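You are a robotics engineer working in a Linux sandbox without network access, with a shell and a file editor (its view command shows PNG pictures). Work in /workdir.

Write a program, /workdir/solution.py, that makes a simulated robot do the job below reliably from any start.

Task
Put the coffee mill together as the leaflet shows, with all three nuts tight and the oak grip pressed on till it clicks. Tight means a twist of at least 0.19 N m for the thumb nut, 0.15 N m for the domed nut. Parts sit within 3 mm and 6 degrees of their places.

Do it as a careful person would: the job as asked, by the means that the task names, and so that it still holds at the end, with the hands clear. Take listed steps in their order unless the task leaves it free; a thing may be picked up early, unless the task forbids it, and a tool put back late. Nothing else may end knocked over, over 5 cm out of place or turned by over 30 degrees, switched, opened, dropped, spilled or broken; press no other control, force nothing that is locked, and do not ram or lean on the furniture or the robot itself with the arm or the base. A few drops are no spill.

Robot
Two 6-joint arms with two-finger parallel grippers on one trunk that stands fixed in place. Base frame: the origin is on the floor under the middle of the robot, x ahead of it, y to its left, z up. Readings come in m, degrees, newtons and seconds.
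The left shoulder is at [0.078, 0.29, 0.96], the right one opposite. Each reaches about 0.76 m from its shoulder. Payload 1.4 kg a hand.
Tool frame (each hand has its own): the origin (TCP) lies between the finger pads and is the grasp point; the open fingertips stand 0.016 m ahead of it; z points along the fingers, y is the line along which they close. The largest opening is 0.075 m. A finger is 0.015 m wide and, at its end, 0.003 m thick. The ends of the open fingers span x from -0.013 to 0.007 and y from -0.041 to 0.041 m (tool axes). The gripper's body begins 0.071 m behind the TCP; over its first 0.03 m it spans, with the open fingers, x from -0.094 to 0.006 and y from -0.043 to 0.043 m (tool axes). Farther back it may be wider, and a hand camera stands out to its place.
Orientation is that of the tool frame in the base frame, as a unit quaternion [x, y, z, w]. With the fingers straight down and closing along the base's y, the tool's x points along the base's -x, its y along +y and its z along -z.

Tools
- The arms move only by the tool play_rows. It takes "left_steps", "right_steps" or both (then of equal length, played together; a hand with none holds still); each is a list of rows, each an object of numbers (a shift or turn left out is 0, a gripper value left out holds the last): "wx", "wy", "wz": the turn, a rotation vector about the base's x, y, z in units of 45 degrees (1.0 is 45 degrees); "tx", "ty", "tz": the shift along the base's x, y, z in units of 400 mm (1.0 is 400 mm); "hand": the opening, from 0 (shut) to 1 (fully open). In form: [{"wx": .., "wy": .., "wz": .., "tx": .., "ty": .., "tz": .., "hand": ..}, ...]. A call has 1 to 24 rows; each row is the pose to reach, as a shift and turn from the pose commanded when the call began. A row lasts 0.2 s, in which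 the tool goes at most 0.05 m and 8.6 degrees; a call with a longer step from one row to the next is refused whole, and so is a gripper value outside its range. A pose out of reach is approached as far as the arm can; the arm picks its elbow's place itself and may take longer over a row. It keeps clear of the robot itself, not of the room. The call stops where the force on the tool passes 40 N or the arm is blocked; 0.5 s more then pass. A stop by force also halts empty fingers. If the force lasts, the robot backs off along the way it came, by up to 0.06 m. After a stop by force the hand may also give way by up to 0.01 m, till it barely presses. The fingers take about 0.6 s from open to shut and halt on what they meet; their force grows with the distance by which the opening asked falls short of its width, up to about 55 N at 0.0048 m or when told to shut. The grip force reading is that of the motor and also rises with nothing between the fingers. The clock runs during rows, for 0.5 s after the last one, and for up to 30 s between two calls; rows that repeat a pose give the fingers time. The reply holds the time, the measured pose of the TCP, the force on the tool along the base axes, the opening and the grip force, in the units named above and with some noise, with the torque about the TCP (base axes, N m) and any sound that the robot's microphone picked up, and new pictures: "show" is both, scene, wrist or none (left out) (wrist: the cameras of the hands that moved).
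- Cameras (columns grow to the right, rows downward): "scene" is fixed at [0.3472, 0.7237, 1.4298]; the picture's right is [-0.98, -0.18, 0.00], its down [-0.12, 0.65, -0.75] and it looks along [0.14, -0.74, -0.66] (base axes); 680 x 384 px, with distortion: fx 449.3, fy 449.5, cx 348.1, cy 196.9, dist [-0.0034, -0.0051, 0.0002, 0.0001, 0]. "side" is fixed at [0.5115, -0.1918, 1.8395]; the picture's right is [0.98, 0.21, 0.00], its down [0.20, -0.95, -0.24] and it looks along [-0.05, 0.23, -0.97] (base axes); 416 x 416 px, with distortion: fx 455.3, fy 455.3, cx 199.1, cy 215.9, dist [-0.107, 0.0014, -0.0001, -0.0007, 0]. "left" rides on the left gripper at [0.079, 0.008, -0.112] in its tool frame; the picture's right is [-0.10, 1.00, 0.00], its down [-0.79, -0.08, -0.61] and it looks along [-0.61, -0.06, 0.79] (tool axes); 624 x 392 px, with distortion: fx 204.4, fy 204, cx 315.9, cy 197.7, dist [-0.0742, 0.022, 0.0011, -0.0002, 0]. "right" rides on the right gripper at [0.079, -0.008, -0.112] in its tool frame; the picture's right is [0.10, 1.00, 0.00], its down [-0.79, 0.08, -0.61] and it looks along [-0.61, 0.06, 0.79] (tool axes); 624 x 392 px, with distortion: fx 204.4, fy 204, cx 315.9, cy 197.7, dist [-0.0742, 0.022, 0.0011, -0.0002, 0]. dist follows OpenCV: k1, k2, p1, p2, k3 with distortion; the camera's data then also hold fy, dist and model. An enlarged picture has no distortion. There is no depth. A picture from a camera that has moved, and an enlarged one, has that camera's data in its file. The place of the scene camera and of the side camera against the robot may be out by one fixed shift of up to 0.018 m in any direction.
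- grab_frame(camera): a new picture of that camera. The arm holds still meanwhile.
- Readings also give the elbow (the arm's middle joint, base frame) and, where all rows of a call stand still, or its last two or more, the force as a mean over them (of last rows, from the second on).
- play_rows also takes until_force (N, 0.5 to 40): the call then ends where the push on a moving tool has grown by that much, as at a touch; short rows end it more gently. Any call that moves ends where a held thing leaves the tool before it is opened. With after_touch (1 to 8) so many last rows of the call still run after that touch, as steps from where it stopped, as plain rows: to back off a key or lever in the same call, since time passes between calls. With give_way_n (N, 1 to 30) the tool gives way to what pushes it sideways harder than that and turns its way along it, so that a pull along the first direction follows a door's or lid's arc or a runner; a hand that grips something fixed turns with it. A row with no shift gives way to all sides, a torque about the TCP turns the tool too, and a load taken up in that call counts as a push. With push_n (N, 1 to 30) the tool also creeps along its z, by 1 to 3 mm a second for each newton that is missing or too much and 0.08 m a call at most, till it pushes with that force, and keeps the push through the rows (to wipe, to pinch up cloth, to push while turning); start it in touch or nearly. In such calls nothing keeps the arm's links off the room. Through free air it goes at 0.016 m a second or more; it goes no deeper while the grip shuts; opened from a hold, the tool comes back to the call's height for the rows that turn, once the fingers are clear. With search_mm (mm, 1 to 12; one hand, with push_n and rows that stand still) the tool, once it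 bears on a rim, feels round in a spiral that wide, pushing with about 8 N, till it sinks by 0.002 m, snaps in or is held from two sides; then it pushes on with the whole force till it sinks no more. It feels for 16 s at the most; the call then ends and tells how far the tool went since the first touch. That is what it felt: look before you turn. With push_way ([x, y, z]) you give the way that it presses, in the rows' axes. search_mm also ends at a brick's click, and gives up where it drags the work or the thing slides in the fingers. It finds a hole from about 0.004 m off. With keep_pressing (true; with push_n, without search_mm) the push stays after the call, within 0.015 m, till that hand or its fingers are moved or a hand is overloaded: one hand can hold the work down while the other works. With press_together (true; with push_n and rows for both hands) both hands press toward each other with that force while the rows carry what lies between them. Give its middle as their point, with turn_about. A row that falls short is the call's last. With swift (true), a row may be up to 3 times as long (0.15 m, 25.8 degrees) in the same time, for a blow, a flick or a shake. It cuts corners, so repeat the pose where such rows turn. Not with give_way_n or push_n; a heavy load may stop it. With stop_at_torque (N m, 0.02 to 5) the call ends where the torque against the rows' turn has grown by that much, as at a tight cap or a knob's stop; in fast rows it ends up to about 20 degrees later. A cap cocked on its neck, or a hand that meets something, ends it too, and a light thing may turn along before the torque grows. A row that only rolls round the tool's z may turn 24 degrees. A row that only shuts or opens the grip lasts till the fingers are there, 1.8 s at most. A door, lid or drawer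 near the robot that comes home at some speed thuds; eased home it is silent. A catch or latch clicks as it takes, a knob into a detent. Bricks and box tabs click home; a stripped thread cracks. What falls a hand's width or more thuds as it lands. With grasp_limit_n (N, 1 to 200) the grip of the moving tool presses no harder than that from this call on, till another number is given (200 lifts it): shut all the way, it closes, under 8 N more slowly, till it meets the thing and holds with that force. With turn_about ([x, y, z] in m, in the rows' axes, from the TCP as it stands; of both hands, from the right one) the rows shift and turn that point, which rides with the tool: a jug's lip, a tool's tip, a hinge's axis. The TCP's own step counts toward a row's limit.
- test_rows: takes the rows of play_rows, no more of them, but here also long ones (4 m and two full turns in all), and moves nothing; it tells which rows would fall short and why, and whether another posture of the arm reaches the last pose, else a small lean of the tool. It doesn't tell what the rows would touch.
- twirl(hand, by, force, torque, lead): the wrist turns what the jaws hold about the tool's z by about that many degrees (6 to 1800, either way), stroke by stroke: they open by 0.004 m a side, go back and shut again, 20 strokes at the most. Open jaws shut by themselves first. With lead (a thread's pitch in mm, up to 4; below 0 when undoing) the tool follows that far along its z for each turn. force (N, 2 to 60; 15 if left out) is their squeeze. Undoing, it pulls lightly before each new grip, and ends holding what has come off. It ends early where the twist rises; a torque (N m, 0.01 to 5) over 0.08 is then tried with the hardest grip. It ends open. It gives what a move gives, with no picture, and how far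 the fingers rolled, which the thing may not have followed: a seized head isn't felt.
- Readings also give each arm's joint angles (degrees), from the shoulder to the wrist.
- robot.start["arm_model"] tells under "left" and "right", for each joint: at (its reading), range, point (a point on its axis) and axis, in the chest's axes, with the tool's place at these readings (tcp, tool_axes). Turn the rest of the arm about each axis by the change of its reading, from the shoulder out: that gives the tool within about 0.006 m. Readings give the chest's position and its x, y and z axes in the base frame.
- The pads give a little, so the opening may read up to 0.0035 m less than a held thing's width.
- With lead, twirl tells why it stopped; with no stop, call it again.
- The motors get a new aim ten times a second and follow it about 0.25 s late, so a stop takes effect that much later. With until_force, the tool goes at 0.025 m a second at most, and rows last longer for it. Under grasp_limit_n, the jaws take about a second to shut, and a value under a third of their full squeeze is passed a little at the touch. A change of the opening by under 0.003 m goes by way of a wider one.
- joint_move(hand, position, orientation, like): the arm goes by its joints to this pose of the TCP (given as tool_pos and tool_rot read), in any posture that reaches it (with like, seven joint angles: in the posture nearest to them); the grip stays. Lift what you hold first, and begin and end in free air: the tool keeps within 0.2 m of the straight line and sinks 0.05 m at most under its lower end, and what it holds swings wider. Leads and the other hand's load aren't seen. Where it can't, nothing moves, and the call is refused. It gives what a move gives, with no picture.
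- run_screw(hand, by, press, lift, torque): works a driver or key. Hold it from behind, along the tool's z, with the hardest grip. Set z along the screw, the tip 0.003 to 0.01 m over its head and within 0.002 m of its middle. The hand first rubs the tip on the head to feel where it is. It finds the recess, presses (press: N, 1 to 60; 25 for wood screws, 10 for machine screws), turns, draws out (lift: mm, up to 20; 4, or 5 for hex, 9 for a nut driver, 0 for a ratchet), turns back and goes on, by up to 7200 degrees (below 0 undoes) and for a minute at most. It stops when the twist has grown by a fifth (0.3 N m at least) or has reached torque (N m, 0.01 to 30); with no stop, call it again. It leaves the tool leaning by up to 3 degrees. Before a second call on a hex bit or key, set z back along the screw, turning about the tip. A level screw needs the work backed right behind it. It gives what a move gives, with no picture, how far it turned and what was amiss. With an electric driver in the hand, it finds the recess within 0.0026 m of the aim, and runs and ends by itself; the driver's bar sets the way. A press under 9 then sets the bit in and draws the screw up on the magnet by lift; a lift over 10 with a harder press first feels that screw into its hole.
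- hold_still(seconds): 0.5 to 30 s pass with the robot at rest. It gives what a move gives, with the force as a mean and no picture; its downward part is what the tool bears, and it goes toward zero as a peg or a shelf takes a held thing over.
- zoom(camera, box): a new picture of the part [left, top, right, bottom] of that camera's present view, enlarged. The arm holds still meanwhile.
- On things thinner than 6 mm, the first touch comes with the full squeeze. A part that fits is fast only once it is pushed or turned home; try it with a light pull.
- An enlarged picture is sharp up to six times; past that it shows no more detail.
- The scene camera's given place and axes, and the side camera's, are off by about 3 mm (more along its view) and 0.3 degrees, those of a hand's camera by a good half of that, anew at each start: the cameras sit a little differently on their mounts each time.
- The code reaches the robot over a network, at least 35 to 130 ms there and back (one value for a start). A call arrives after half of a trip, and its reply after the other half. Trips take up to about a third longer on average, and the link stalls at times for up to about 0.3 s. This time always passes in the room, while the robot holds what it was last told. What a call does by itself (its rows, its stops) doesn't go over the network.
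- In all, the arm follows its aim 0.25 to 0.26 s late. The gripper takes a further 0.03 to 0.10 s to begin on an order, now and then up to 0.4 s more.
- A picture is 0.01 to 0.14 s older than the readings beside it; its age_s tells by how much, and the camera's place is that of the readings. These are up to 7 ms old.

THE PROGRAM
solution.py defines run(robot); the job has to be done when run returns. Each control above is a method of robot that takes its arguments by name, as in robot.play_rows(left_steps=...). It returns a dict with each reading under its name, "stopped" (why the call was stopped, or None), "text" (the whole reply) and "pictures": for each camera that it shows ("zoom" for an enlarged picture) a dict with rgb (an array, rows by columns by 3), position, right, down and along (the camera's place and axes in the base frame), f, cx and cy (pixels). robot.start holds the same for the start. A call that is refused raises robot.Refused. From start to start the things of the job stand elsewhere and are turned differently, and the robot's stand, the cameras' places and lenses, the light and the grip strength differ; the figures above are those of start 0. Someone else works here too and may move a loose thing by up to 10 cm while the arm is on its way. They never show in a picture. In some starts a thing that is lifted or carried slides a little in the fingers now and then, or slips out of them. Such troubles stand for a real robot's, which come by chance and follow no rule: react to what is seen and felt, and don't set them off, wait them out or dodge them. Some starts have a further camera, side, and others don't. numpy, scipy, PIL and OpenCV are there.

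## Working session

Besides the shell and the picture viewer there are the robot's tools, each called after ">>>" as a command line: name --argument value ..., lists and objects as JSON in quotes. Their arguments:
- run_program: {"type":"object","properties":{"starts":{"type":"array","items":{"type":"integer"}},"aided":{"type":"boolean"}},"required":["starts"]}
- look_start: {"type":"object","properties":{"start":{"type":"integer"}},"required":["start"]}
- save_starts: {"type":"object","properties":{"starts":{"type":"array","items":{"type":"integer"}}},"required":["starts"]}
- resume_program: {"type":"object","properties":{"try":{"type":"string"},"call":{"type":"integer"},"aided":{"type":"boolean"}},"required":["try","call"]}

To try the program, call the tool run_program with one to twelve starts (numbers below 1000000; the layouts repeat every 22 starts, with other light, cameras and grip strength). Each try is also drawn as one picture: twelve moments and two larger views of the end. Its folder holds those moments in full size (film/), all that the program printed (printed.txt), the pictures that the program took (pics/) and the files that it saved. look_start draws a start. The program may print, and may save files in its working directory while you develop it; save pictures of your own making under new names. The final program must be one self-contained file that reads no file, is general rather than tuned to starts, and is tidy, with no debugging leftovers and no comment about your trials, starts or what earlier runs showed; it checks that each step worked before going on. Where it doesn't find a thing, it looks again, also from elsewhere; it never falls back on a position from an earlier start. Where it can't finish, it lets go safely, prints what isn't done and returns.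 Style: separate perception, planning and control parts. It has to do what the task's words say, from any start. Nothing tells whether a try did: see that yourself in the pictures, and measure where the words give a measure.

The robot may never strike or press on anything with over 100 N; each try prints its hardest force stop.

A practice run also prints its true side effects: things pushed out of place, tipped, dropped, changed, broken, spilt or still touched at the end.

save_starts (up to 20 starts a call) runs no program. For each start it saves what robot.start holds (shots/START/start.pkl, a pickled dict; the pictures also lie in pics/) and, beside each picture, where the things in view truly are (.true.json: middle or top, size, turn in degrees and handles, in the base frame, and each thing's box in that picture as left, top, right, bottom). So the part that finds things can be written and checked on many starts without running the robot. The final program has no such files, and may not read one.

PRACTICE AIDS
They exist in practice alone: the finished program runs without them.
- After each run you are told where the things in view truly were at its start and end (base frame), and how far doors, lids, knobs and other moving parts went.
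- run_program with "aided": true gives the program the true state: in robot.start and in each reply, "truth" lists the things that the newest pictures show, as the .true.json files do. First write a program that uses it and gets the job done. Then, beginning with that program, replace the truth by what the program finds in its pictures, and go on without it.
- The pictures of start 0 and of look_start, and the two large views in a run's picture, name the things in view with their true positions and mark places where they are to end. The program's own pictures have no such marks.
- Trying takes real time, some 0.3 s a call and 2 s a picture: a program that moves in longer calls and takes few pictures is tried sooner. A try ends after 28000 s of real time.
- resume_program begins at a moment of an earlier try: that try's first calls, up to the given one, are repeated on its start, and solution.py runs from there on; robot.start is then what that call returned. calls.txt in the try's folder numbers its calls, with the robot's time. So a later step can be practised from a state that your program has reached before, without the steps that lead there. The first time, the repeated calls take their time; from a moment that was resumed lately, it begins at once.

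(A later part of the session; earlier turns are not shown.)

```bash
cd /workdir; cat src/d_vision.py src/e_calib.py
```

```text
from c_parts import *


# ======================================================================================
# Perception: pictures and the fitting of shapes to them
# ======================================================================================

def camera_pose(picture):
    u, _, vt = np.linalg.svd(np.column_stack([picture["right"], picture["down"], picture["along"]]))
    return Pose(picture["position"], u @ vt)


class View:
    """A picture without distortion, the pose of its camera, and the bodies that ride with it."""

    def __init__(self, rgb, f, centre, pose, riders=()):
        self.rgb, self.f, self.centre, self.pose, self.riders = rgb, f, np.array(centre), pose, riders
        self.size = np.array(rgb.shape[1::-1])

    @classmethod
    def of(cls, picture, pose, riders=()):
        rgb, f, cx, cy = np.ascontiguousarray(picture["rgb"]), picture["f"], picture["cx"], picture["cy"]
        if np.any(picture.get("dist", 0)):
            K = np.array([[f, 0, cx], [0, picture.get("fy", f), cy], [0, 0, 1]])
            maps = cv2.initUndistortRectifyMap(K, np.array(picture["dist"], float), None,
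                                               np.array([[f, 0, cx], [0, f, cy], [0, 0, 1]]), rgb.shape[1::-1], cv2.CV_32FC1)
            rgb = cv2.remap(rgb, *maps, cv2.INTER_CUBIC, borderMode=cv2.BORDER_REPLICATE)
        return cls(rgb, f, (cx, cy), pose, riders)

    def move_to(self, pose):
        change = pose @ self.pose.inv()
        self.pose, self.riders = pose, [Body(body.shape, change @ body.pose) for body in self.riders]

    def shrunk(self, k):
        if k == 1:
            return self
        w, h = self.size // k
        rgb = cv2.resize(self.rgb[:h * k, :w * k], (w, h), interpolation=cv2.INTER_AREA)
        return View(rgb, self.f / k, (self.centre + 0.5) / k - 0.5, self.pose, self.riders)

    def project(self, points):
        c = self.pose.local(points)
        return c[..., :2] / np.maximum(c[..., 2:], 1e-3) * self.f + self.centre

    def rays(self, pixels):
        c = (np.asarray(pixels, float) - self.centre) / self.f
        return unit(np.concatenate([c, np.ones_like(c[..., :1])], -1)) @ self.pose.R.T

    def inside(self, pixels, margin=0):
        return ((pixels >= margin) & (pixels <= self.size - 1 - margin)).all(-1)

    def scale(self, point):
        """Pixels for a metre at that point."""
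        return self.f / max(self.pose.local(point)[2], 0.02)

    def flow(self, points):
        """How the pixels move as the points do."""
        c = self.pose.local(points)
        depth = np.maximum(c[:, 2], 1e-3)[:, None, None]
        return self.f / depth * (self.pose.R.T[:2] - c[:, :2, None] / depth * self.pose.R.T[2])

    def sees(self, points, bodies):
        seen = self.inside(self.project(points), 2)
        for body in [*self.riders, *bodies]:
            if seen.any():
                seen[seen] = ~body.shape.hides(body.pose.local(points[seen]), body.pose.local(self.pose.p))
        return seen

    def sample(self, pixels):
        pixels = pixels.astype(np.float32)
        return cv2.remap(self.rgb.astype(np.float32), pixels[..., 0], pixels[..., 1], cv2.INTER_CUBIC,
                         borderMode=cv2.BORDER_REPLICATE)

    @cached_property
    def field(self):
        return edge_field(self.rgb)


def edge_field(rgb):
    """The strength of the edges, levelled off, times the cosine and sine of twice their direction."""
    image = cv2.GaussianBlur(rgb.astype(np.float32), (0, 0), 0.7)
    gx, gy = cv2.Sobel(image, -1, 1, 0, scale=1 / 8), cv2.Sobel(image, -1, 0, 1, scale=1 / 8)
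    add = np.ones((1, 3), np.float32)
    c, s = cv2.transform(gx * gx - gy * gy, add), cv2.transform(2 * gx * gy, add)
    return np.dstack([c, s]) / (cv2.magnitude(c, s) + 60)[..., None]


def splat(pixels, values, size):
    """An image with the values spread at the pixels."""
    image = np.zeros((size[1] + 1, size[0] + 1, values.shape[1]), np.float32)
    low = np.floor(pixels).astype(int)
    for step in ((0, 0), (0, 1), (1, 0), (1, 1)):
        share = np.prod(1 - np.abs(pixels - low - step), axis=1)
        np.add.at(image, (low[:, 1] + step[1], low[:, 0] + step[0]), values * share[:, None])
    return image


class Outline:
    """The edge points of some bodies that a view shows."""

    def __init__(self, bodies, view, others=()):
        rows = np.concatenate([body.contour(view.pose.p) for body in bodies])
        rows = rows[view.sees(rows[:, :3], [*bodies, *others])]
        self.points, self.pixels, self.flow = rows[:, :3], view.project(rows[:, :3]), view.flow(rows[:, :3])
        along = np.einsum("nij,nj->ni", self.flow, rows[:, 3:6])
        length = np.linalg.norm(along, axis=1) / np.maximum(np.linalg.norm(self.flow, axis=(1, 2)), 1e-9)
        self.weight = rows[:, 6] * np.clip(2 * length, 0, 1)
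        self.tangent = unit(along)
        self.normal = self.tangent[:, ::-1] * [1, -1]

    def template(self):
        x, y = self.normal.T
        return np.c_[x * x - y * y, 2 * x * y] * (self.weight / self.weight.sum())[:, None]

    def jacobian(self, pivot):
        """How far each point moves across its edge with a shift, and a turn about the pivot."""
        across = np.einsum("ni,nij->nj", self.normal, self.flow)
        return np.c_[across, np.cross(self.points - pivot, across)]

    def peaks(self, view, reach):
        """Places and strengths of the edges that the picture shows across each point."""
        steps = np.arange(-reach - 1, reach + 1.1, 0.5)
        across = self.pixels[:, None] + steps[:, None] * self.normal[:, None]
        strips = view.sample(np.concatenate([across + k * self.tangent[:, None] for k in (-1.2, 0, 1.2)], 1))
        profile = strips.reshape(len(across), 3, len(steps), 3).mean(1)
        rise = np.linalg.norm(profile[:, 2:] - profile[:, :-2], axis=2)
        before, here, after = rise[:, :-2], rise[:, 1:-1], rise[:, 2:]
        peak = (here >= before) & (here > after)
        place = steps[2:-2] + 0.25 * (after - before) / np.maximum(2 * here - before - after, 1e-6)
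        return np.where(peak, place, 1e3), np.where(peak, here ** 2 / (here ** 2 + 8.0 ** 2), 0)


def spread(shift, turn, R=np.eye(3), lever=(0, 0, 0)):
    """Covariance of a pose from its errors along (mm) and about (degrees) axes R, from which it lies at the lever."""
    cov = np.zeros((6, 6))
    cov[:3, :3] = R @ np.diag((np.ones(3) * shift * MM) ** 2) @ R.T
    cov[3:, 3:] = R @ np.diag((np.ones(3) * turn * DEG) ** 2) @ R.T
    return carry(lever) @ cov @ carry(lever).T


class Fit:
    """The pose of a group of bodies, drawn from a first guess towards the edges in pictures.

    The quality is the share of the expected edges that were met."""

    def __init__(self, bodies, cov, others=()):
        self.guess = self.pose = bodies[0].pose
        self.members = [(body.shape, self.pose.inv() @ body.pose) for body in bodies]
        self.prior, self.cov, self.others = cov, cov, others
        self.quality = self.shown = 0.0

    @property
    def bodies(self):
        return [Body(shape, self.pose @ pose) for shape, pose in self.members]

    def slide(self, view):
        """Shift the outline over the picture to where it matches best."""
        outline = Outline(self.bodies, view, self.others)
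        if outline.weight.sum() < 3:
            return self
        flow = view.flow(outline.points.mean(0)[None])[0]
        cov = flow @ self.prior[:3, :3] @ flow.T
        reach = int(3 * np.sqrt(np.linalg.eigvalsh(cov)[-1])) + 2
        low = np.floor(outline.pixels.min(0)).astype(int)
        size = np.ceil(outline.pixels.max(0)).astype(int) - low + 1
        field = cv2.copyMakeBorder(view.field, reach, reach + 2, reach, reach + 2, cv2.BORDER_CONSTANT)
        field = field[low[1]:low[1] + size[1] + 1 + 2 * reach, low[0]:low[0] + size[0] + 1 + 2 * reach]
        score = cv2.matchTemplate(field, splat(outline.pixels - low, outline.template(), size), cv2.TM_CCORR)
        shifts = np.dstack(np.meshgrid(*[np.arange(-reach, reach + 1)] * 2))
        score = score - 0.008 * np.einsum("yxi,ij,yxj->yx", shifts, np.linalg.inv(cov + np.eye(2)), shifts)
        best = shifts[np.unravel_index(score.argmax(), score.shape)]
        self.pose = self.pose.moved(self.prior[:3, :3] @ flow.T @ np.linalg.solve(cov, best))
        return self

    def refine(self, views, reach=4, rounds=2):
        stiffness = np.linalg.inv(self.prior)
        for slack in np.geomspace(reach / 2, 0.9, rounds):
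            outlines = [(Outline(self.bodies, view, self.others), view) for view in views]
            outlines = [(o, view) for o, view in outlines if o.weight.sum() > 2]
            if not outlines:
                self.quality = self.shown = 0.0
                return self
            J = np.concatenate([o.jacobian(self.pose.p) for o, _ in outlines])
            weight = np.concatenate([o.weight for o, _ in outlines])
            place, strength = (np.concatenate(x) for x in zip(*[o.peaks(view, reach) for o, view in outlines]))
            trust = weight / weight.sum() * min(weight.sum(), 40) / 0.3 ** 2
            gone, step, rows = self.guess.step_to(self.pose), np.zeros(6), np.arange(len(J))
            for width in np.geomspace(slack, max(slack / 2, 0.7), 5):
                pull = strength / (1 + ((place - (J @ step)[:, None]) / width) ** 2) ** 2
                chosen = pull.argmax(1)
                w = trust * pull[rows, chosen]
                H = J.T * w @ J + stiffness
                step = np.linalg.solve(H, J.T @ (w * place[rows, chosen]) - stiffness @ gone)
            met = (strength * np.exp(-0.5 * (place - (J @ step)[:, None]) ** 2)).max(1)
            self.pose, self.cov = self.pose.nudged(step), np.linalg.inv(H)
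            self.quality, self.shown = float(met @ weight / weight.sum()), float(weight.sum())
        return self

    @property
    def merit(self):
        gone = self.guess.step_to(self.pose)
        return self.quality - 0.004 * gone @ np.linalg.solve(self.prior, gone)

    def starts(self, scale):
        """Turns away from the guess that the prior allows and that would lead to other edges."""
        radius = self.bodies[0].shape.radius
        sizes, axes = np.linalg.eigh(self.prior[3:, 3:])
        steps = [np.zeros(6)]
        for size, axis in zip(np.sqrt(sizes), axes.T):
            count = min(int(size * radius * scale / 1.5), 4)
            steps += [self.prior[:, 3:] @ axis / size * 2 * k / max(count, 1.3) for k in range(-count, count + 1) if k]
        return steps

    def locate(self, view):
        """Search a coarse copy of the picture, then refine in ever finer ones. Returns the best fit."""
        first = self.bodies[0]
        k = int(np.clip(first.shape.radius * view.scale(first.centre) / 35, 1, 4))
        levels = [view.shrunk(level) for level in sorted({k, max(k // 2, 1), 1}, reverse=True)]
        fits = []
        for step in self.starts(levels[0].scale(first.centre)):
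            fit = copy(self)
            fit.pose = self.pose.nudged(step)
            fit.slide(levels[0])
            for level in levels:
                fit.refine([level])
            fits.append(fit)
        return max(fits, key=lambda fit: fit.merit)
from d_vision import *


# ======================================================================================
# Perception: where the hands and their cameras truly are
# ======================================================================================

class Calibration:
    """The true poses of a tool and its camera, from the joint readings.

    Its values: shift and turn of the arm's foot, joint offsets, their sag under the hand's
    weight, and shift and turn of the camera on its mount."""

    FOOT, OFFSET, SAG, MOUNT = slice(0, 6), slice(6, 12), slice(12, 18), slice(18, 24)
    ERRORS = np.r_[[20 * MM] * 3, [3 * DEG] * 3, [3 * DEG] * 6, np.array([1e-3, 3, 3, 6, 6, 1e-3]) * DEG,
                   [1.7 * MM] * 3, [0.17 * DEG] * 3]

    def __init__(self, side, start):
        self.arm = Kinematics(side, start)
        self.values = np.zeros(24)
        self.given_mount = self.arm.forward(self.arm.joints(start)).inv() @ camera_pose(start["pictures"][side])

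    @property
    def mount(self):
        return self.given_mount.nudged(self.values[self.MOUNT])

    @property
    def foot(self):
        return Pose(self.arm.base).nudged(self.values[self.FOOT]) @ Pose(-self.arm.base)

    def bend(self, q):
        pose, points, axes = self.arm.chain(q)
        lever = pose([-0.04, 0, -0.1]) - points
        return self.values[self.OFFSET] + self.values[self.SAG] * (lever[:, 0] * axes[:, 1] - lever[:, 1] * axes[:, 0])

    def tool(self, q):
        return self.foot @ self.arm.forward(q + self.bend(q))

    def camera(self, q):
        return self.tool(q) @ self.mount

    def joints(self, pose):
        """The readings at which the tool truly has this pose, or None."""
        true = self.arm.inverse(self.foot.inv() @ pose)
        return None if true is None else true - self.bend(true - self.values[self.OFFSET])

    def sensitivity(self, q):
        """How the camera's pose changes with each value."""
        before, columns = self.camera(q), []
        for i in range(len(self.values)):
            self.values[i] += 1e-5
            after = self.camera(q)
            self.values[i] -= 1e-5
            turn = after.R @ before.R.T
            columns.append([*(after.p - before.p), turn[2, 1], turn[0, 2], turn[1, 0]])
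        return np.array(columns).T / 1e-5


def free_mask(view):
    """The pixels that the gripper leaves free."""
    mask = np.full(view.rgb.shape[:2], 255, np.uint8)
    for body in view.riders:
        for solid in body.shape.solids:
            corners = body.pose(solid)
            pixels = view.project(corners[view.pose.local(corners)[:, 2] > 0.01])
            if len(pixels) > 2:
                cv2.fillConvexPoly(mask, cv2.convexHull(np.clip(pixels, -4000, 4000).astype(np.int32)), 0)
    return cv2.erode(mask, np.ones((9, 9), np.uint8))


def feature_tracks(views):
    """Spots that several views share: for each sighting its view, its spot and its pixel."""
    sift, pixels, looks = cv2.SIFT_create(700, contrastThreshold=0.015), [], []
    for view in views:
        keys, look = sift.detectAndCompute(cv2.cvtColor(view.rgb, cv2.COLOR_RGB2GRAY), free_mask(view))
        pixels.append(np.array([key.pt for key in keys]).reshape(-1, 2) - 0.25)
        looks.append(unit(np.sqrt(look)) if keys else np.zeros((0, 128), np.float32))
    first = np.cumsum([0] + [len(p) for p in pixels])
    links = [np.zeros((0, 2), int)]
    for i, j in combinations([k for k in range(len(views)) if len(pixels[k]) > 20], 2):
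        apart = 1 - looks[i] @ looks[j].T
        two = np.partition(apart, 1, axis=1)
        b = apart.argmin(1)
        a = np.flatnonzero((two[:, 0] < 0.55 * two[:, 1]) & (apart.argmin(0)[b] == np.arange(len(b))))
        if len(a) < 14:
            continue
        rays = [(pixels[k][n] - views[k].centre) / views[k].f for k, n in ((i, a), (j, b[a]))]
        good = cv2.findEssentialMat(*rays, np.eye(3), cv2.RANSAC, 0.99, 1 / views[i].f, 60)[1]
        if good is not None and good.sum() >= 12:
            links.append(np.c_[first[i] + a, first[j] + b[a]][good[:, 0] > 0])
    links = np.concatenate(links)
    graph = sparse.coo_matrix((np.ones(len(links)), links.T), shape=(first[-1],) * 2)
    spot = sparse.csgraph.connected_components(graph, directed=False)[1]
    seen_in = np.repeat(np.arange(len(views)), np.diff(first))
    count = np.bincount(spot)
    distinct = np.bincount(np.unique(spot * len(views) + seen_in) // len(views))
    keep = ((count >= 3) & (count == distinct))[spot]
    return seen_in[keep], np.unique(spot[keep], return_inverse=True)[1], np.concatenate(pixels)[keep]


def sum_by(index, values, count):
    total = np.zeros((count, *values.shape[1:]))
    np.add.at(total, index, values)
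    return total


class Adjustment:
    """Adjusts the calibrations until the views agree on the spots and things they share.

    Each shot is (calibration, joints, views), its views taken from one pose. The spots that
    the pictures share end up as places; each shot may be off by a little play of its own."""

    PLAY = np.repeat([0.6 * MM, 0.2 * DEG], 3)

    def __init__(self, shots):
        self.shots, self.views = shots, [views[0] for _, _, views in shots]
        self.arms = list(dict.fromkeys(calibration for calibration, _, _ in shots))
        self.seen_in, self.spot, pixels = feature_tracks(self.views)
        if len(pixels) < 100:
            raise Trouble("the pictures share too few spots to calibrate the arms")
        self.count, self.play = self.spot.max() + 1, np.zeros((len(shots), 6))
        self.f = np.array([view.f for view in self.views])[self.seen_in, None]
        self.seen = (pixels - np.array([view.centre for view in self.views])[self.seen_in]) / self.f
        R, eye = self.cameras()
        rays = np.einsum("nij,nj->ni", R, unit(np.c_[self.seen, np.ones(len(pixels))]))
        across = np.eye(3) - rays[:, :, None] * rays[:, None]
        self.places = np.linalg.solve(
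            sum_by(self.spot, across + 0.01 * np.eye(3), self.count),
            sum_by(self.spot, across @ eye[..., None] + 0.01 * (eye + 0.5 * rays)[..., None], self.count))[..., 0]
        for turn, slack in enumerate(np.r_[np.geomspace(20, 0.5, 22), [0.5] * 4]):
            if turn < 4 or turn % 4 == 0:
                self.linearise()
            self.step(slack)

    def cameras(self):
        return (np.array([getattr(view.pose, part) for view in self.views])[self.seen_in] for part in "Rp")

    def linearise(self):
        n, size = len(self.shots), len(Calibration.ERRORS)
        self.M = np.c_[np.zeros((6 * n, size * len(self.arms))), np.eye(6 * n)]
        for i, (calibration, q, _) in enumerate(self.shots):
            self.M[6 * i:6 * i + 6, size * self.arms.index(calibration):][:, :size] = calibration.sensitivity(q)

    def eliminate(self, seen_in, item, A, B, r):
        """Normal equations of the views alone, from rows A (item), B (view) and misses r;
        and the items' steps as a function of the views' step."""
        n, count = len(self.shots), item.max() + 1
        At, Bt = A.transpose(0, 2, 1), B.transpose(0, 2, 1)
        loose = np.linalg.inv(sum_by(item, At @ A, count) + 300 * np.eye(3))
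        tie = sum_by(item * n + seen_in, Bt @ A, count * n).reshape(count, 6 * n, 3)
        pull, eased = sum_by(item, At @ r, count), tie @ loose
        H = block_diag(*sum_by(seen_in, Bt @ B, n)) - np.tensordot(eased, tie, ((0, 2), (0, 2)))
        g = sum_by(seen_in, Bt @ r, n).ravel() - (eased @ pull).sum(0)[:, 0]
        return H, g, loose, lambda step: (loose @ (pull - tie.transpose(0, 2, 1) @ step[:, None]))[..., 0]

    def step(self, slack, more_H=0, more_g=0):
        R, eye = self.cameras()
        offset = self.places[self.spot] - eye
        c = np.einsum("nji,nj->ni", R, offset)
        depth, axes = np.maximum(c[:, 2:], 0.03), R.transpose(0, 2, 1)
        miss = (self.seen - c[:, :2] / depth) * self.f
        w = 1 / (0.5 * np.sqrt(1 + (miss ** 2).sum(1, keepdims=True) / slack ** 2))
        A = (self.f * w / depth)[..., None] * (axes[:, :2] - (c[:, :2] / depth)[..., None] * axes[:, 2:])
        B = np.concatenate([-A, np.cross(A, offset[:, None])], 2)
        H, g, loose, follow = self.eliminate(self.seen_in, self.spot, A, B, (miss * w)[..., None])
        for i, (calibration, q, views) in enumerate(self.shots):
            tip = views[0].pose(calibration.mount.inv().p)
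            J = carry(tip - views[0].pose.p)[:3] / (10 * MM)
            H[6 * i:6 * i + 6, 6 * i:6 * i + 6] += J.T @ J
            g[6 * i:6 * i + 6] += J.T @ (calibration.arm.forward(q).p - tip) / (10 * MM)
        stiffness = np.r_[np.tile(Calibration.ERRORS, len(self.arms)), np.tile(self.PLAY, len(self.shots))] ** -2
        values = np.concatenate([calibration.values for calibration in self.arms] + [self.play.ravel()])
        step = np.linalg.solve(self.M.T @ (H + more_H) @ self.M + np.diag(stiffness), self.M.T @ (g + more_g) - stiffness * values)
        self.places += follow(self.M @ step)
        self.play += step[-self.play.size:].reshape(-1, 6)
        for calibration, change in zip(self.arms, step[:-self.play.size].reshape(len(self.arms), -1)):
            calibration.values += change
        for (calibration, q, views), play in zip(self.shots, self.play):
            for view in views:
                view.move_to(calibration.camera(q).nudged(play))
        worst = np.zeros(self.count)
        np.maximum.at(worst, self.spot, np.linalg.norm(miss, axis=1))
        self.sure = (worst < 1.0) & (np.trace(loose, axis1=1, axis2=2) < (4 * MM) ** 2)
        return self.M @ step

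    def level(self, things, others):
        """Bring in things that rest on the table: they fix its plane. Adjusts their places too."""
        sightings = []
        for i, (_, _, views) in enumerate(self.shots):
            for k, thing in enumerate(things):
                view = max(views, key=lambda v: v.f * v.inside(v.project(thing.pose(thing.shape.corners[::7]))).all())
                if view.inside(view.project(thing.centre), 10) and thing.shape.radius * view.scale(thing.centre) > 9:
                    fit = Fit([thing], spread(4, 1.5), [body for body in [*things, *others] if body is not thing]).locate(view)
                    if fit.quality > 0.55 and fit.shown > 25:
                        sightings.append((i, k, view.pose.inv() @ fit.pose, fit))
        seen_in, item = np.array([s[:2] for s in sightings]).reshape(-1, 2).T
        if len(set(item)) < 3:
            raise Trouble("too few parts are in sight to find the table")
        for slack in (30, 10, 5, 3, 3, 3):
            A, B, r = [], [], []
            for i, k, seen, fit in sightings:
                camera, pose = self.views[i].pose, things[k].pose
                root = np.linalg.cholesky(np.linalg.inv(fit.cov + spread(0.15, 0.05))).T
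                miss = root @ pose.step_to(camera @ seen)
                w = 1 / np.sqrt(1 + (miss @ miss) / slack ** 2)
                A.append(w * root[:, [0, 1, 5]])
                B.append(-w * root @ carry(pose.p - camera.p))
                r.append(w * miss[:, None])
            H, g, _, follow = self.eliminate(seen_in, item, np.array(A), np.array(B), np.array(r))
            for thing, (x, y, yaw) in zip(things, follow(self.step(0.5, H, g))):
                thing.pose = thing.pose.nudged([x, y, 0, 0, 0, yaw])
        log('level', np.bincount(seen_in), np.bincount(item), np.median([norm(x) for x in r]))
```

```bash
cd /workdir; cat src/f_detect.py src/g_plan.py
```

```text
from e_calib import *


# ======================================================================================
# Perception: the table and what stands on it
# ======================================================================================

class Grid:
    """Square cells over a part of the table: rows run along x, columns along y."""

    def __init__(self, low, high, cell):
        self.low, self.cell = np.array(low, float), cell
        self.shape = tuple(np.ceil((np.array(high) - low) / cell).astype(int))

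    def index(self, points):
        cells = np.rint((points[..., :2] - self.low) / self.cell).astype(int)
        return np.clip(cells[..., 0], 0, self.shape[0] - 1), np.clip(cells[..., 1], 0, self.shape[1] - 1)

    def place(self, row, column):
        return self.low + self.cell * np.stack([row, column], -1)

    def paint(self, image, points, value):
        """Raise the image to the value over the convex hull of the points."""
        cells = np.stack(self.index(points), -1)
        (a, b), (c, d) = cells.min(0), cells.max(0) + 1
        mask = np.zeros((c - a, d - b), np.uint8)
        cv2.fillConvexPoly(mask, cv2.convexHull((cells - [a, b])[:, ::-1].astype(np.int32)), 1)
        np.maximum(image[a:c, b:d], value, out=image[a:c, b:d], where=mask > 0)

    def rectify(self, view, image, height):
        """An image of the view as it lies on the level plane at that height; zero outside of it."""
        K = np.array([[view.f, 0, view.centre[0]], [0, view.f, view.centre[1]], [0, 0, 1]])
        H = K @ view.pose.R.T @ np.c_[[0, self.cell, 0], [self.cell, 0, 0], [*self.low, height] - view.pose.p]
        flat = cv2.warpPerspective(image, H, self.shape[::-1], flags=cv2.INTER_LINEAR | cv2.WARP_INVERSE_MAP)
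        rows, columns = np.ogrid[:self.shape[0], :self.shape[1]]
        flat[H[2, 0] * columns + H[2, 1] * rows + H[2, 2] < 0.05] = 0
        return flat


FLOOR = Grid((0.0, -0.7), (1.0, 0.8), 2 * MM)


def disc(radius):
    return cv2.getStructuringElement(cv2.MORPH_ELLIPSE, (2 * radius + 1,) * 2)


def tint(rgb):
    """Colour without brightness, and brightness, as logarithms."""
    r, g, b = np.moveaxis(np.log(np.asarray(rgb, np.float32) + 6), -1, 0)
    return np.stack([r - g, b - g, g], -1)


def table_top(views, things):
    """The cells of the floor grid on which the table's bare top shows, or a known thing stands."""
    seen, bare = np.zeros((2, *FLOOR.shape), np.float32)
    around = np.zeros(FLOOR.shape, np.uint8)
    FLOOR.paint(around, np.array([thing.pose.p for thing in things]), 1)
    flats = []
    for view in views:
        free = FLOOR.rectify(view, free_mask(view), TABLE) == 255
        flats.append((free, tint(FLOOR.rectify(view, cv2.blur(view.rgb, (3, 3)), TABLE)).astype(np.float16)))
    usual = np.median(np.concatenate([colour[free & (around > 0)][::7] for free, colour in flats]), axis=0)
    for free, colour in flats:
        seen += free
        bare += free & (np.abs(colour - usual) < [0.12, 0.12, 1.0]).all(-1)
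    top = (bare > 0.3 * seen).astype(np.uint8)
    for thing in things:
        FLOOR.paint(top, thing.pose(thing.shape.corners), 1)
    return cv2.morphologyEx(cv2.morphologyEx(top, cv2.MORPH_CLOSE, disc(5)), cv2.MORPH_OPEN, disc(8)) > 0


def strange_heights(spots, things):
    """The heights of the chest, and of whatever else the spots show above the table."""
    heights = np.full(FLOOR.shape, TABLE, np.float32)
    spots = spots[(spots[:, 2] > TABLE + 0.015) & (spots[:, 0] > 0.3) & (spots[:, :2] < [0.99, 0.79]).all(1)]
    for thing in things:
        corners, local = thing.shape.corners, thing.pose.local(spots)
        spots = spots[((local < corners.min(0) - 0.02) | (local > corners.max(0) + 0.02)).any(1)]
    for spot in spots:
        near = spots[np.linalg.norm(spots - spot, axis=1) < 0.04]
        if len(near) > 2:
            FLOOR.paint(heights, near, np.median(near[:, 2]))
    heights = cv2.dilate(heights, disc(4))
    FLOOR.paint(heights, CHEST.shape.corners, CHEST.shape.corners[:, 2].max())
    return heights


class Scene:
    """What is known of the table: its things, and which of them make up the mill so far."""

    def __init__(self, things, top, strange):
        self.things, self.top, self.strange = things, top, strange
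        self.box = self.first(BOX)
        self.mill = [self.box]

    def first(self, kind):
        return next(thing for thing in self.things if thing.kind is kind)

    def loose(self, kind=None):
        return [thing for thing in self.things if thing not in self.mill and kind in (None, thing.kind)]

    def without(self, *things):
        return [thing for thing in self.things if thing not in things]

    def move_mill(self, pose):
        change = pose @ self.box.pose.inv()
        for thing in self.mill:
            thing.pose = pose if thing is self.box else change @ thing.pose
from f_detect import *


# ======================================================================================
# Planning
# ======================================================================================

SPARE = 12 * MM
NEVER = np.inf
PARK = (-35, -5, 88, 82, 0, 0)


@cache
def hand_skin(opening_mm):
    parts = [*gripper(Pose(), opening_mm * MM), Body(CAMERA, Pose())]
    return np.concatenate([body.pose(body.shape.skin) for body in parts])


class Relief:
    """How high things stand over each cell of the table, widened by a tight and by a loose margin."""

    def __init__(self, scene, bodies):
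        self.heights = scene.strange.copy()
        for body in bodies:
            for solid in body.shape.solids:
                corners = body.pose(solid)
                FLOOR.paint(self.heights, corners, corners[:, 2].max())
        self.tight, self.loose = cv2.dilate(self.heights, disc(1)), cv2.dilate(self.heights, disc(5))

    def room(self, points):
        """The least height of the points above the tight relief, and above what the loose one adds to the table."""
        cells = FLOOR.index(points)
        loose = self.loose[cells]
        return (points[:, 2] - self.tight[cells]).min(), np.where(loose > TABLE + MM, points[:, 2] - loose, 1).min()


def limbs(arm, q):
    """Points along the underside of the forearm and the wrist."""
    _, points, axes = arm.model.chain(q + arm.calibration.bend(q))
    line = np.concatenate([np.linspace(points[2], points[3], 16), np.linspace(points[3], points[4], 6)])
    return arm.calibration.foot(np.concatenate([line + k * axes[2] - 0.045 * UP for k in (-0.035, -0.012, 0.012, 0.035)]))


def posture(arm, tool):
    """The joints for a tool pose and the cost of that posture."""
    q = arm.calibration.joints(tool)
    if q is None:
        return None, NEVER
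    margin = np.minimum(q - arm.model.low, arm.model.high - q).min() / DEG
    if margin < 2.5 or q[2] < 19 * DEG:
        return None, NEVER
    return q, 0.4 * np.exp(-margin / 4) + max(0.0, 1 - q[2] / (55 * DEG)) ** 2 * 4 + 0.03 * q[5] ** 2


def rate(arm, tool, opening, relief, shifts=()):
    """The cost of having the hand at a pose, from which it must also reach by the shifts."""
    q, cost = posture(arm, tool)
    for shift in shifts:
        if cost < NEVER:
            cost += 0.5 * posture(arm, tool.moved(shift))[1]
    if cost == NEVER:
        return NEVER
    tight, loose = relief.room(np.r_[tool(hand_skin(round(opening / MM))), limbs(arm, q)])
    return NEVER if tight < MM else cost + 0.8 * np.clip(1 - loose / (8 * MM), 0, 1)


def standoff(body, tool):
    """The shift back along the fingers that takes them clear above a body."""
    rise = body.pose(body.shape.corners)[:, 2].max() - tool([0, 0, 0.017])[2] + 0.018
    return -tool.R[:, 2] * np.clip(rise / max(-tool.R[2, 2], 0.5), 0.04, 0.1)


def lifted(arm, q, level, skin):
    """Joints on the way from q until the skin lies above the level: straight up, then back from the shoulder."""
    path, tool = [q], arm.calibration.tool(q)
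    straight = True
    while arm.calibration.tool(path[-1])(skin)[:, 2].min() < level and len(path) < 40:
        higher = posture(arm, tool.moved(UP * 0.015 * len(path)))[0] if straight else None
        straight = higher is not None and higher[2] > 32 * DEG
        path.append(higher if straight else path[-1] + np.array([0, -2.5, 1.5, 0, 0, 0]) * DEG)
    return path


def route(arm, goal, opening, relief, load=None):
    """Joints on a low way that takes the hand, and the load's points in its frame, clear over everything."""
    skin = hand_skin(round(opening / MM))
    skin = skin if load is None else np.r_[skin, load]
    for level in TABLE + np.arange(0.03, 0.34, 0.03):
        up, down = lifted(arm, arm.q, level, skin), lifted(arm, goal, level, skin)
        across = arm.between(up[-1], down[-1], 0.012)
        for i, q in enumerate(across):
            tight, loose = relief.room(np.r_[arm.calibration.tool(q)(skin), limbs(arm, q)])
            if min(tight, loose) < (0.014 if 0 < i < len(across) - 2 else 0.006):
                break
        else:
            return up[:0:-2][::-1] + down[:0:-2] + [goal]
    raise Trouble("the arm finds no free way")


def turning(foot, azimuth):
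    """The tool's pose round a nut with its foot there."""
    return Pose(foot + 0.0195 * UP, tool_turn(azimuth))


class Move:
    """An arm takes a thing by a grasp at one of its like poses and brings it to an end pose."""

    def __init__(self, cost=NEVER, arm=None, thing=None, grasp=None, start=None, end=None):
        self.cost, self.arm, self.thing, self.grasp, self.start, self.end = cost, arm, thing, grasp, start, end


def cheapest(moves):
    return min(moves, key=lambda move: move.cost, default=Move())


class Planner:
    """Chooses arms, grasps and places."""

    DRAWER_OUT, DRAWER_IN = Pose([0, -0.1855, LEDGE * MM]), Pose([0, -0.102, LEDGE * MM])

    def __init__(self, scene, arms):
        self.scene, self.arms = scene, arms
        self.shunned = []

    def relief(self, *left_out):
        return Relief(self.scene, self.scene.without(*left_out))

    def taking(self, arm, thing, grasp, pose, relief):
        """The best of the like poses at which to take or leave a thing that stands at the pose."""
        moves = []
        for like in thing.kind.alike(pose):
            tool = like @ grasp.tool
            if tool.R[2, 2] < -0.4 and abs(tool.R[2, 1]) < 0.55:
                shifts = standoff(Body(thing.shape, pose), tool), 0.03 * UP
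                cost = rate(arm, tool, grasp.width + SPARE, relief, shifts) + 1.2 * (1 + tool.R[2, 2])
                cost += sum(a is arm and norm(tool.step_to(t) / np.repeat([0.02, 0.3], 3)) < 1 for a, t in self.shunned)
                moves.append(Move(cost + grasp.cost, arm, thing, grasp, like))
        return cheapest(moves)

    def seating(self, arm, grasp, seat, relief, box):
        """The best of the like poses at which to leave a part in its seat."""
        if seat.kind is DRAWER:
            tool = box @ self.DRAWER_IN @ grasp.tool
            out = box.R @ (self.DRAWER_OUT.p - self.DRAWER_IN.p)
            cost = rate(arm, tool, grasp.width + 8 * MM, relief, [-0.05 * tool.R[:, 2], out + 0.03 * UP])
            if cost < NEVER:
                cost += rate(arm, tool.moved(out), grasp.width, relief) / 2 + 3 * (1 + tool.R[2, 2])
            return Move(cost, arm, grasp=grasp, end=box @ self.DRAWER_IN)
        moves = []
        for like in seat.kind.alike(box @ seat.pose):
            tool = like.moved((seat.rest - seat.pose.p[2]) * UP) @ grasp.tool
            rise = (seat.over + 0.014 - seat.rest) * UP
            cost = rate(arm, tool, grasp.width + 8 * MM, relief, [rise, standoff(Body(seat.kind.shape, like), tool)])
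            moves.append(Move(2 * cost + 3 * (1 + tool.R[2, 2]), arm, grasp=grasp, end=like))
        return cheapest(moves)

    def seatings(self, seat, relief, box=None):
        moves = [self.seating(arm, grasp, seat, relief, box or self.scene.box.pose)
                 for arm in self.arms for grasp in seat.kind.grasps]
        return sorted((move for move in moves if move.cost < NEVER), key=lambda move: move.cost)

    def direct(self, thing, pose, seatings, relief):
        """The best move that brings a thing from the pose into its seat without putting it down."""
        best = Move()
        for seating in seatings:
            if seating.cost >= best.cost:
                break
            move = self.taking(seating.arm, thing, seating.grasp, pose, relief)
            move.cost, move.end = move.cost + seating.cost, seating.end
            best = cheapest([best, move])
        return best

    def spots(self, thing, relief, reserved, toward):
        """Free places on the table for a thing, the handiest first."""
        free = self.scene.top & (relief.heights < TABLE + MM) & (reserved == 0)
        space = cv2.distanceTransform(free.astype(np.uint8), cv2.DIST_L2, 5) * FLOOR.cell
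        edge = cv2.distanceTransform(self.scene.top.astype(np.uint8), cv2.DIST_L2, 5) * FLOOR.cell
        half = np.ptp(thing.shape.corners, axis=0)[:2] / 2
        rows, columns = np.mgrid[:FLOOR.shape[0]:8, :FLOOR.shape[1]:8].reshape(2, -1)
        places, gap = FLOOR.place(rows, columns), space[rows, columns] - half.min()
        away = np.linalg.norm(places - toward.model.base[:2], axis=1)
        liking = (np.abs(away - 0.36) / 0.1 + np.linalg.norm(places - thing.pose.p[:2], axis=1) / 0.25
                  + np.exp(-(gap - half.max() + half.min()) / 0.03) + 2 * np.exp(-(edge[rows, columns] - half.min()) / 0.03))
        chosen = []
        for i in np.argsort(liking):
            if gap[i] < 0.012 or any(norm(places[i] - other) < 0.04 for other in chosen):
                continue
            poses = [upright([*places[i], TABLE], yaw) @ Pose(-thing.shape.centre * [1, 1, 0])
                     for yaw in np.arange(0, 2 * np.pi / thing.kind.turns - 1e-6, np.pi / 6)]
            poses = [pose for pose in poses if space[FLOOR.index(pose(thing.shape.skin[::3]))].min() > 0.01]
            if poses:
                chosen.append(places[i])
                yield poses

    def staging(self, thing, seatings, toward, reserved, relief):
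        """The best move that puts a thing down elsewhere, counting the cost of seating it from there."""
        takings = [self.taking(arm, thing, grasp, thing.pose, relief) for arm in self.arms for grasp in thing.kind.grasps]
        takings = sorted((move for move in takings if move.cost < NEVER), key=lambda move: move.cost)
        best, tried = Move(), 0
        for poses in islice(self.spots(thing, relief, reserved, toward), 60 * bool(takings)):
            for pose in poses:
                first = Move()
                for taking in takings:
                    if taking.cost < first.cost:
                        leaving = self.taking(taking.arm, thing, taking.grasp, pose, relief)
                        first = cheapest([first, Move(taking.cost + leaving.cost, taking.arm, thing, taking.grasp, taking.start, leaving.start)])
                if first.cost < best.cost:
                    onward = self.direct(thing, pose, seatings[:12], relief).cost
                    first.cost += min(onward, 8 + 10 * norm(pose.p[:2] - toward.model.base[:2]))
                    best = cheapest([best, first])
            tried += best.cost < NEVER
            if tried > (3 if best.cost < 8 else 12):
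                break
        return best

    def next_move(self, seat, reserved):
        """The move that brings a part nearer to this seat, and whether it ends there."""
        things = self.scene.loose(seat.kind)
        seatings = self.seatings(seat, self.relief(*things))
        if not seatings:
            raise Trouble(f"no arm reaches the place of the {seat.kind.name}")
        reliefs = [self.relief(thing) for thing in things]
        move = cheapest(self.direct(thing, thing.pose, seatings, relief) for thing, relief in zip(things, reliefs))
        if move.cost > seatings[0].cost + 2.5:
            other = cheapest(self.staging(thing, seatings, seatings[0].arm, reserved, relief) for thing, relief in zip(things, reliefs))
            if other.cost + 1.5 < move.cost:
                return other, False
        return move, True

    def lookout(self, arm, busy):
        """Joints from which an arm's camera sees the mill from the side, clear of the busy arm."""
        mill = self.scene.box.pose.p
        taken = np.linspace(busy.model.base, mill, 10)
        best = NEVER, None
        for azimuth in range(PARK[0], 51, 5):
            wrist = arm.model.chain(arm.station([azimuth, *PARK[1:]]))[1][4] - 0.04 * UP
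            facing = np.arctan2(*(mill - wrist)[1::-1])
            apart = np.linalg.norm((taken - wrist)[:, :2], axis=1)
            for aside in range(-30, 31, 15):
                q, cost = posture(arm, Pose(wrist, tool_turn(facing + aside * DEG, 48 * DEG)) @ Pose(arm.model.TOOL))
                cost += abs(aside) / 60 + abs(apart[-1] - 0.48) / 0.05 + max(0.0, 0.33 - apart.min()) / 0.01
                best = min(best, (cost, q), key=lambda option: option[0])
        return best[1]

    def lift_off(self, thing):
        """The shifts that raise a thing from the table, and first draw it out if it lies under the chest."""
        skin = thing.pose(thing.shape.skin)
        short = CHEST.shape.corners[:, 0].max() + 0.012 - skin[:, 0].min()
        if short < 0:
            return [0.03 * UP]
        taken = Relief(self.scene, self.scene.without(thing)).heights > np.maximum(self.scene.strange, TABLE + MM)
        space = cv2.distanceTransform((~taken).astype(np.uint8), cv2.DIST_L2, 5) * FLOOR.cell
        shifts = [heading(a) * short / np.cos(a) + 0.003 * UP for a in np.arange(-70, 71, 10) * DEG]
        shift = max(shifts, key=lambda shift: min(space[FLOOR.index(skin + shift)].min(), 0.01) - 0.03 * norm(shift))
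        return [0.003 * UP, shift, shift + 0.03 * UP]

    def pushing(self, box, relief):
        """The best way to push the drawer home with shut fingers."""
        home = box @ SEATS[0].pose
        out = box.R @ [0, -0.05, 0]
        return cheapest(Move(rate(arm, home @ push.tool, 0, relief, [out, out + 0.05 * UP]) + 2 * (1 + push.tool.R[2, 2]), arm, grasp=push)
                        for arm in self.arms for push in DRAWER_PUSHES)

    def stroke(self, nut, relief):
        """The arm and the widest range of azimuths through which it can turn a nut at this pose."""
        best = None, []
        for arm in self.arms:
            outward = np.arctan2(*(nut.p - arm.model.base)[1::-1])
            run = []
            for azimuth in outward + np.arange(100, -101, -10) * DEG:
                tool = turning(nut.p, azimuth)
                run = run + [azimuth] if rate(arm, tool, 0.034, relief, [0.012 * UP]) < 3 else []
                if len(run) > len(best[1]):
                    best = arm, run
        return best

    def bracing(self, arm, turner, azimuths):
        """The pose at which an arm's shut fingers bar the crank's way, clear of the hand that turns the domed nut."""
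        box, crank = self.scene.box.pose, self.scene.first(CRANK)
        relief, tools = self.relief(crank), [turning(box([0, 0, SPINDLE_TIP * MM - 0.01]), a) for a in azimuths[::2]]
        swept = KDTree(np.concatenate([np.r_[tool(hand_skin(36)), limbs(turner, turner.calibration.joints(tool))] for tool in tools]))
        home, best = np.arctan2(*(arm.model.base - box.p)[1::-1]), Move()
        for way in home + np.arange(-90, 91, 15) * DEG:
            if abs(wrap(way - crank.pose.yaw)) < 30 * DEG:
                continue
            for aside, lean in product(np.arange(-60, 61, 15) * DEG, np.array([55, 65, 75]) * DEG):
                tips = box([0, 0, SHOULDER * MM + 0.005]) + 0.078 * heading(way)
                tool = Pose(tips, tool_turn(way + np.pi + aside, lean)) @ Pose([0, 0, -0.016])
                cost = rate(arm, tool, 0, relief, [-0.06 * tool.R[:, 2]]) + abs(aside)
                if cost < best.cost:
                    gap = swept.query(np.r_[tool(hand_skin(0)), limbs(arm, arm.calibration.joints(tool))])[0].min()
                    best = cheapest([best, Move(cost + 3 * np.exp(-(gap - 0.02) / 0.015) if gap > 0.015 else NEVER, arm, end=tool)])
        return best

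    def dragging(self, goal):
        """The best grasp by which to slide the box to the goal."""
        box, moves = self.scene.box, []
        bare = Relief(self.scene, [thing for thing in self.scene.things if thing.kind in (RACK, SPINDLE)])
        relief = Relief(self.scene, self.scene.loose() + [Body(STUD_PAIR, box.pose)])
        step = box.pose.step_to(goal)
        for arm in self.arms:
            for grasp in BOX.grasps:
                move = self.taking(arm, box, grasp, box.pose, relief)
                for share in (0.25, 0.5, 0.75, 1.0):
                    if move.cost < NEVER:
                        tool = box.pose.nudged(step * share) @ grasp.tool
                        move.cost += rate(arm, tool, grasp.width + SPARE, bare, [-0.04 * tool.R[:, 2]]) / 4
                move.end = goal
                moves.append(move)
        return cheapest(moves)

    def swept(self, goal, grid=FLOOR):
        """The cells that the box passes on its way to the goal, and those that its drawer then needs."""
        cells, start = np.zeros(grid.shape, np.uint8), self.scene.box.pose
        step = start.step_to(goal)
        margin = 0.079 + 0.012 * (norm(step) > 0.01)
        for share in np.linspace(0, 1, 2 + int(abs(step[5]) / 0.2 + norm(step[:3]) / 0.03)):
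            grid.paint(cells, start.nudged(step * share)([(x, y, 0) for x in (-margin, margin) for y in (-margin, margin)]), 2)
        grid.paint(cells, goal([(x, y, 0) for x in (-0.062, 0.062) for y in (-0.225, 0)]), 1)
        return cells

    def in_the_way(self, cells, grid=FLOOR):
        return [thing for thing in self.scene.loose() if cells[grid.index(thing.pose(thing.shape.skin[::3]))].any()]

    def workable(self, goal):
        """The cost of fitting the drawer and turning the nuts with the box at the goal."""
        fixed = [thing for thing in self.scene.loose() if thing.kind is RACK] + [Body(BOX.shape, goal)]
        relief = Relief(self.scene, fixed)
        cost = cheapest(self.seatings(SEATS[0], relief, goal)).cost + self.pushing(goal, relief).cost
        if cost < NEVER:
            relief = Relief(self.scene, fixed + [Body(SPINDLE.shape, goal @ SEATS[2].pose)])
            for seat in SEATS:
                if seat.kind in (NUT, DOME):
                    span = len(self.stroke(goal @ seat.pose, relief)[1])
                    cost += NEVER if span < 11 else (21 - span) / 15
        return cost

    def work_place(self):
        """The move that slides the box to where the arms can work on it, past as few parts as may be."""
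        scene, start = self.scene, self.scene.box.pose
        coarse = Grid(FLOOR.low, FLOOR.place(*FLOOR.shape), 4 * FLOOR.cell)
        held = cv2.dilate(Relief(scene, scene.loose(RACK)).heights, disc(2))[::4, ::4] > TABLE + MM
        off = ~scene.top[::4, ::4]
        bases = np.array([arm.model.base[:2] for arm in self.arms])
        places = [start.p[:2]] + [(x, y) for x in np.arange(0.26, 0.47, 0.02) for y in np.arange(-0.36, 0.37, 0.03)]
        options = []
        for place in places:
            near, far = np.sort(np.linalg.norm(bases - place, axis=1))
            if 0.29 < near < 0.4 and far < 0.68:
                for turn in np.arange(-180, 180, 15) * DEG:
                    goal = upright([*place, TABLE], start.yaw + turn)
                    cells = self.swept(goal, coarse)
                    foot = coarse.index(goal([(x, y, 0) for x in (-0.07, 0, 0.07) for y in (-0.07, 0, 0.07)]))
                    if not off[foot].any() and not held[cells > 0].any() and off[cells == 2].mean() < 0.12:
                        cost = (0.5 * len(self.in_the_way(cells, coarse)) + 0.5 * abs(turn) + 3 * norm(goal.p - start.p)
                                + 6 * max(0.0, far - 0.5) + 12 * max(0.0, near - 0.36))
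                        options.append((cost, goal))
        best, found = Move(), 0
        for cost, goal in sorted(options, key=lambda option: option[0]):
            if cost + 1 > best.cost or found > 8:
                break
            cost += self.workable(goal)
            if cost < best.cost:
                move = self.dragging(goal) if norm(start.step_to(goal)) > 0.01 else Move(-0.5, end=goal)
                move.cost += cost
                best, found = cheapest([best, move]), found + (move.cost < NEVER)
        return best
```

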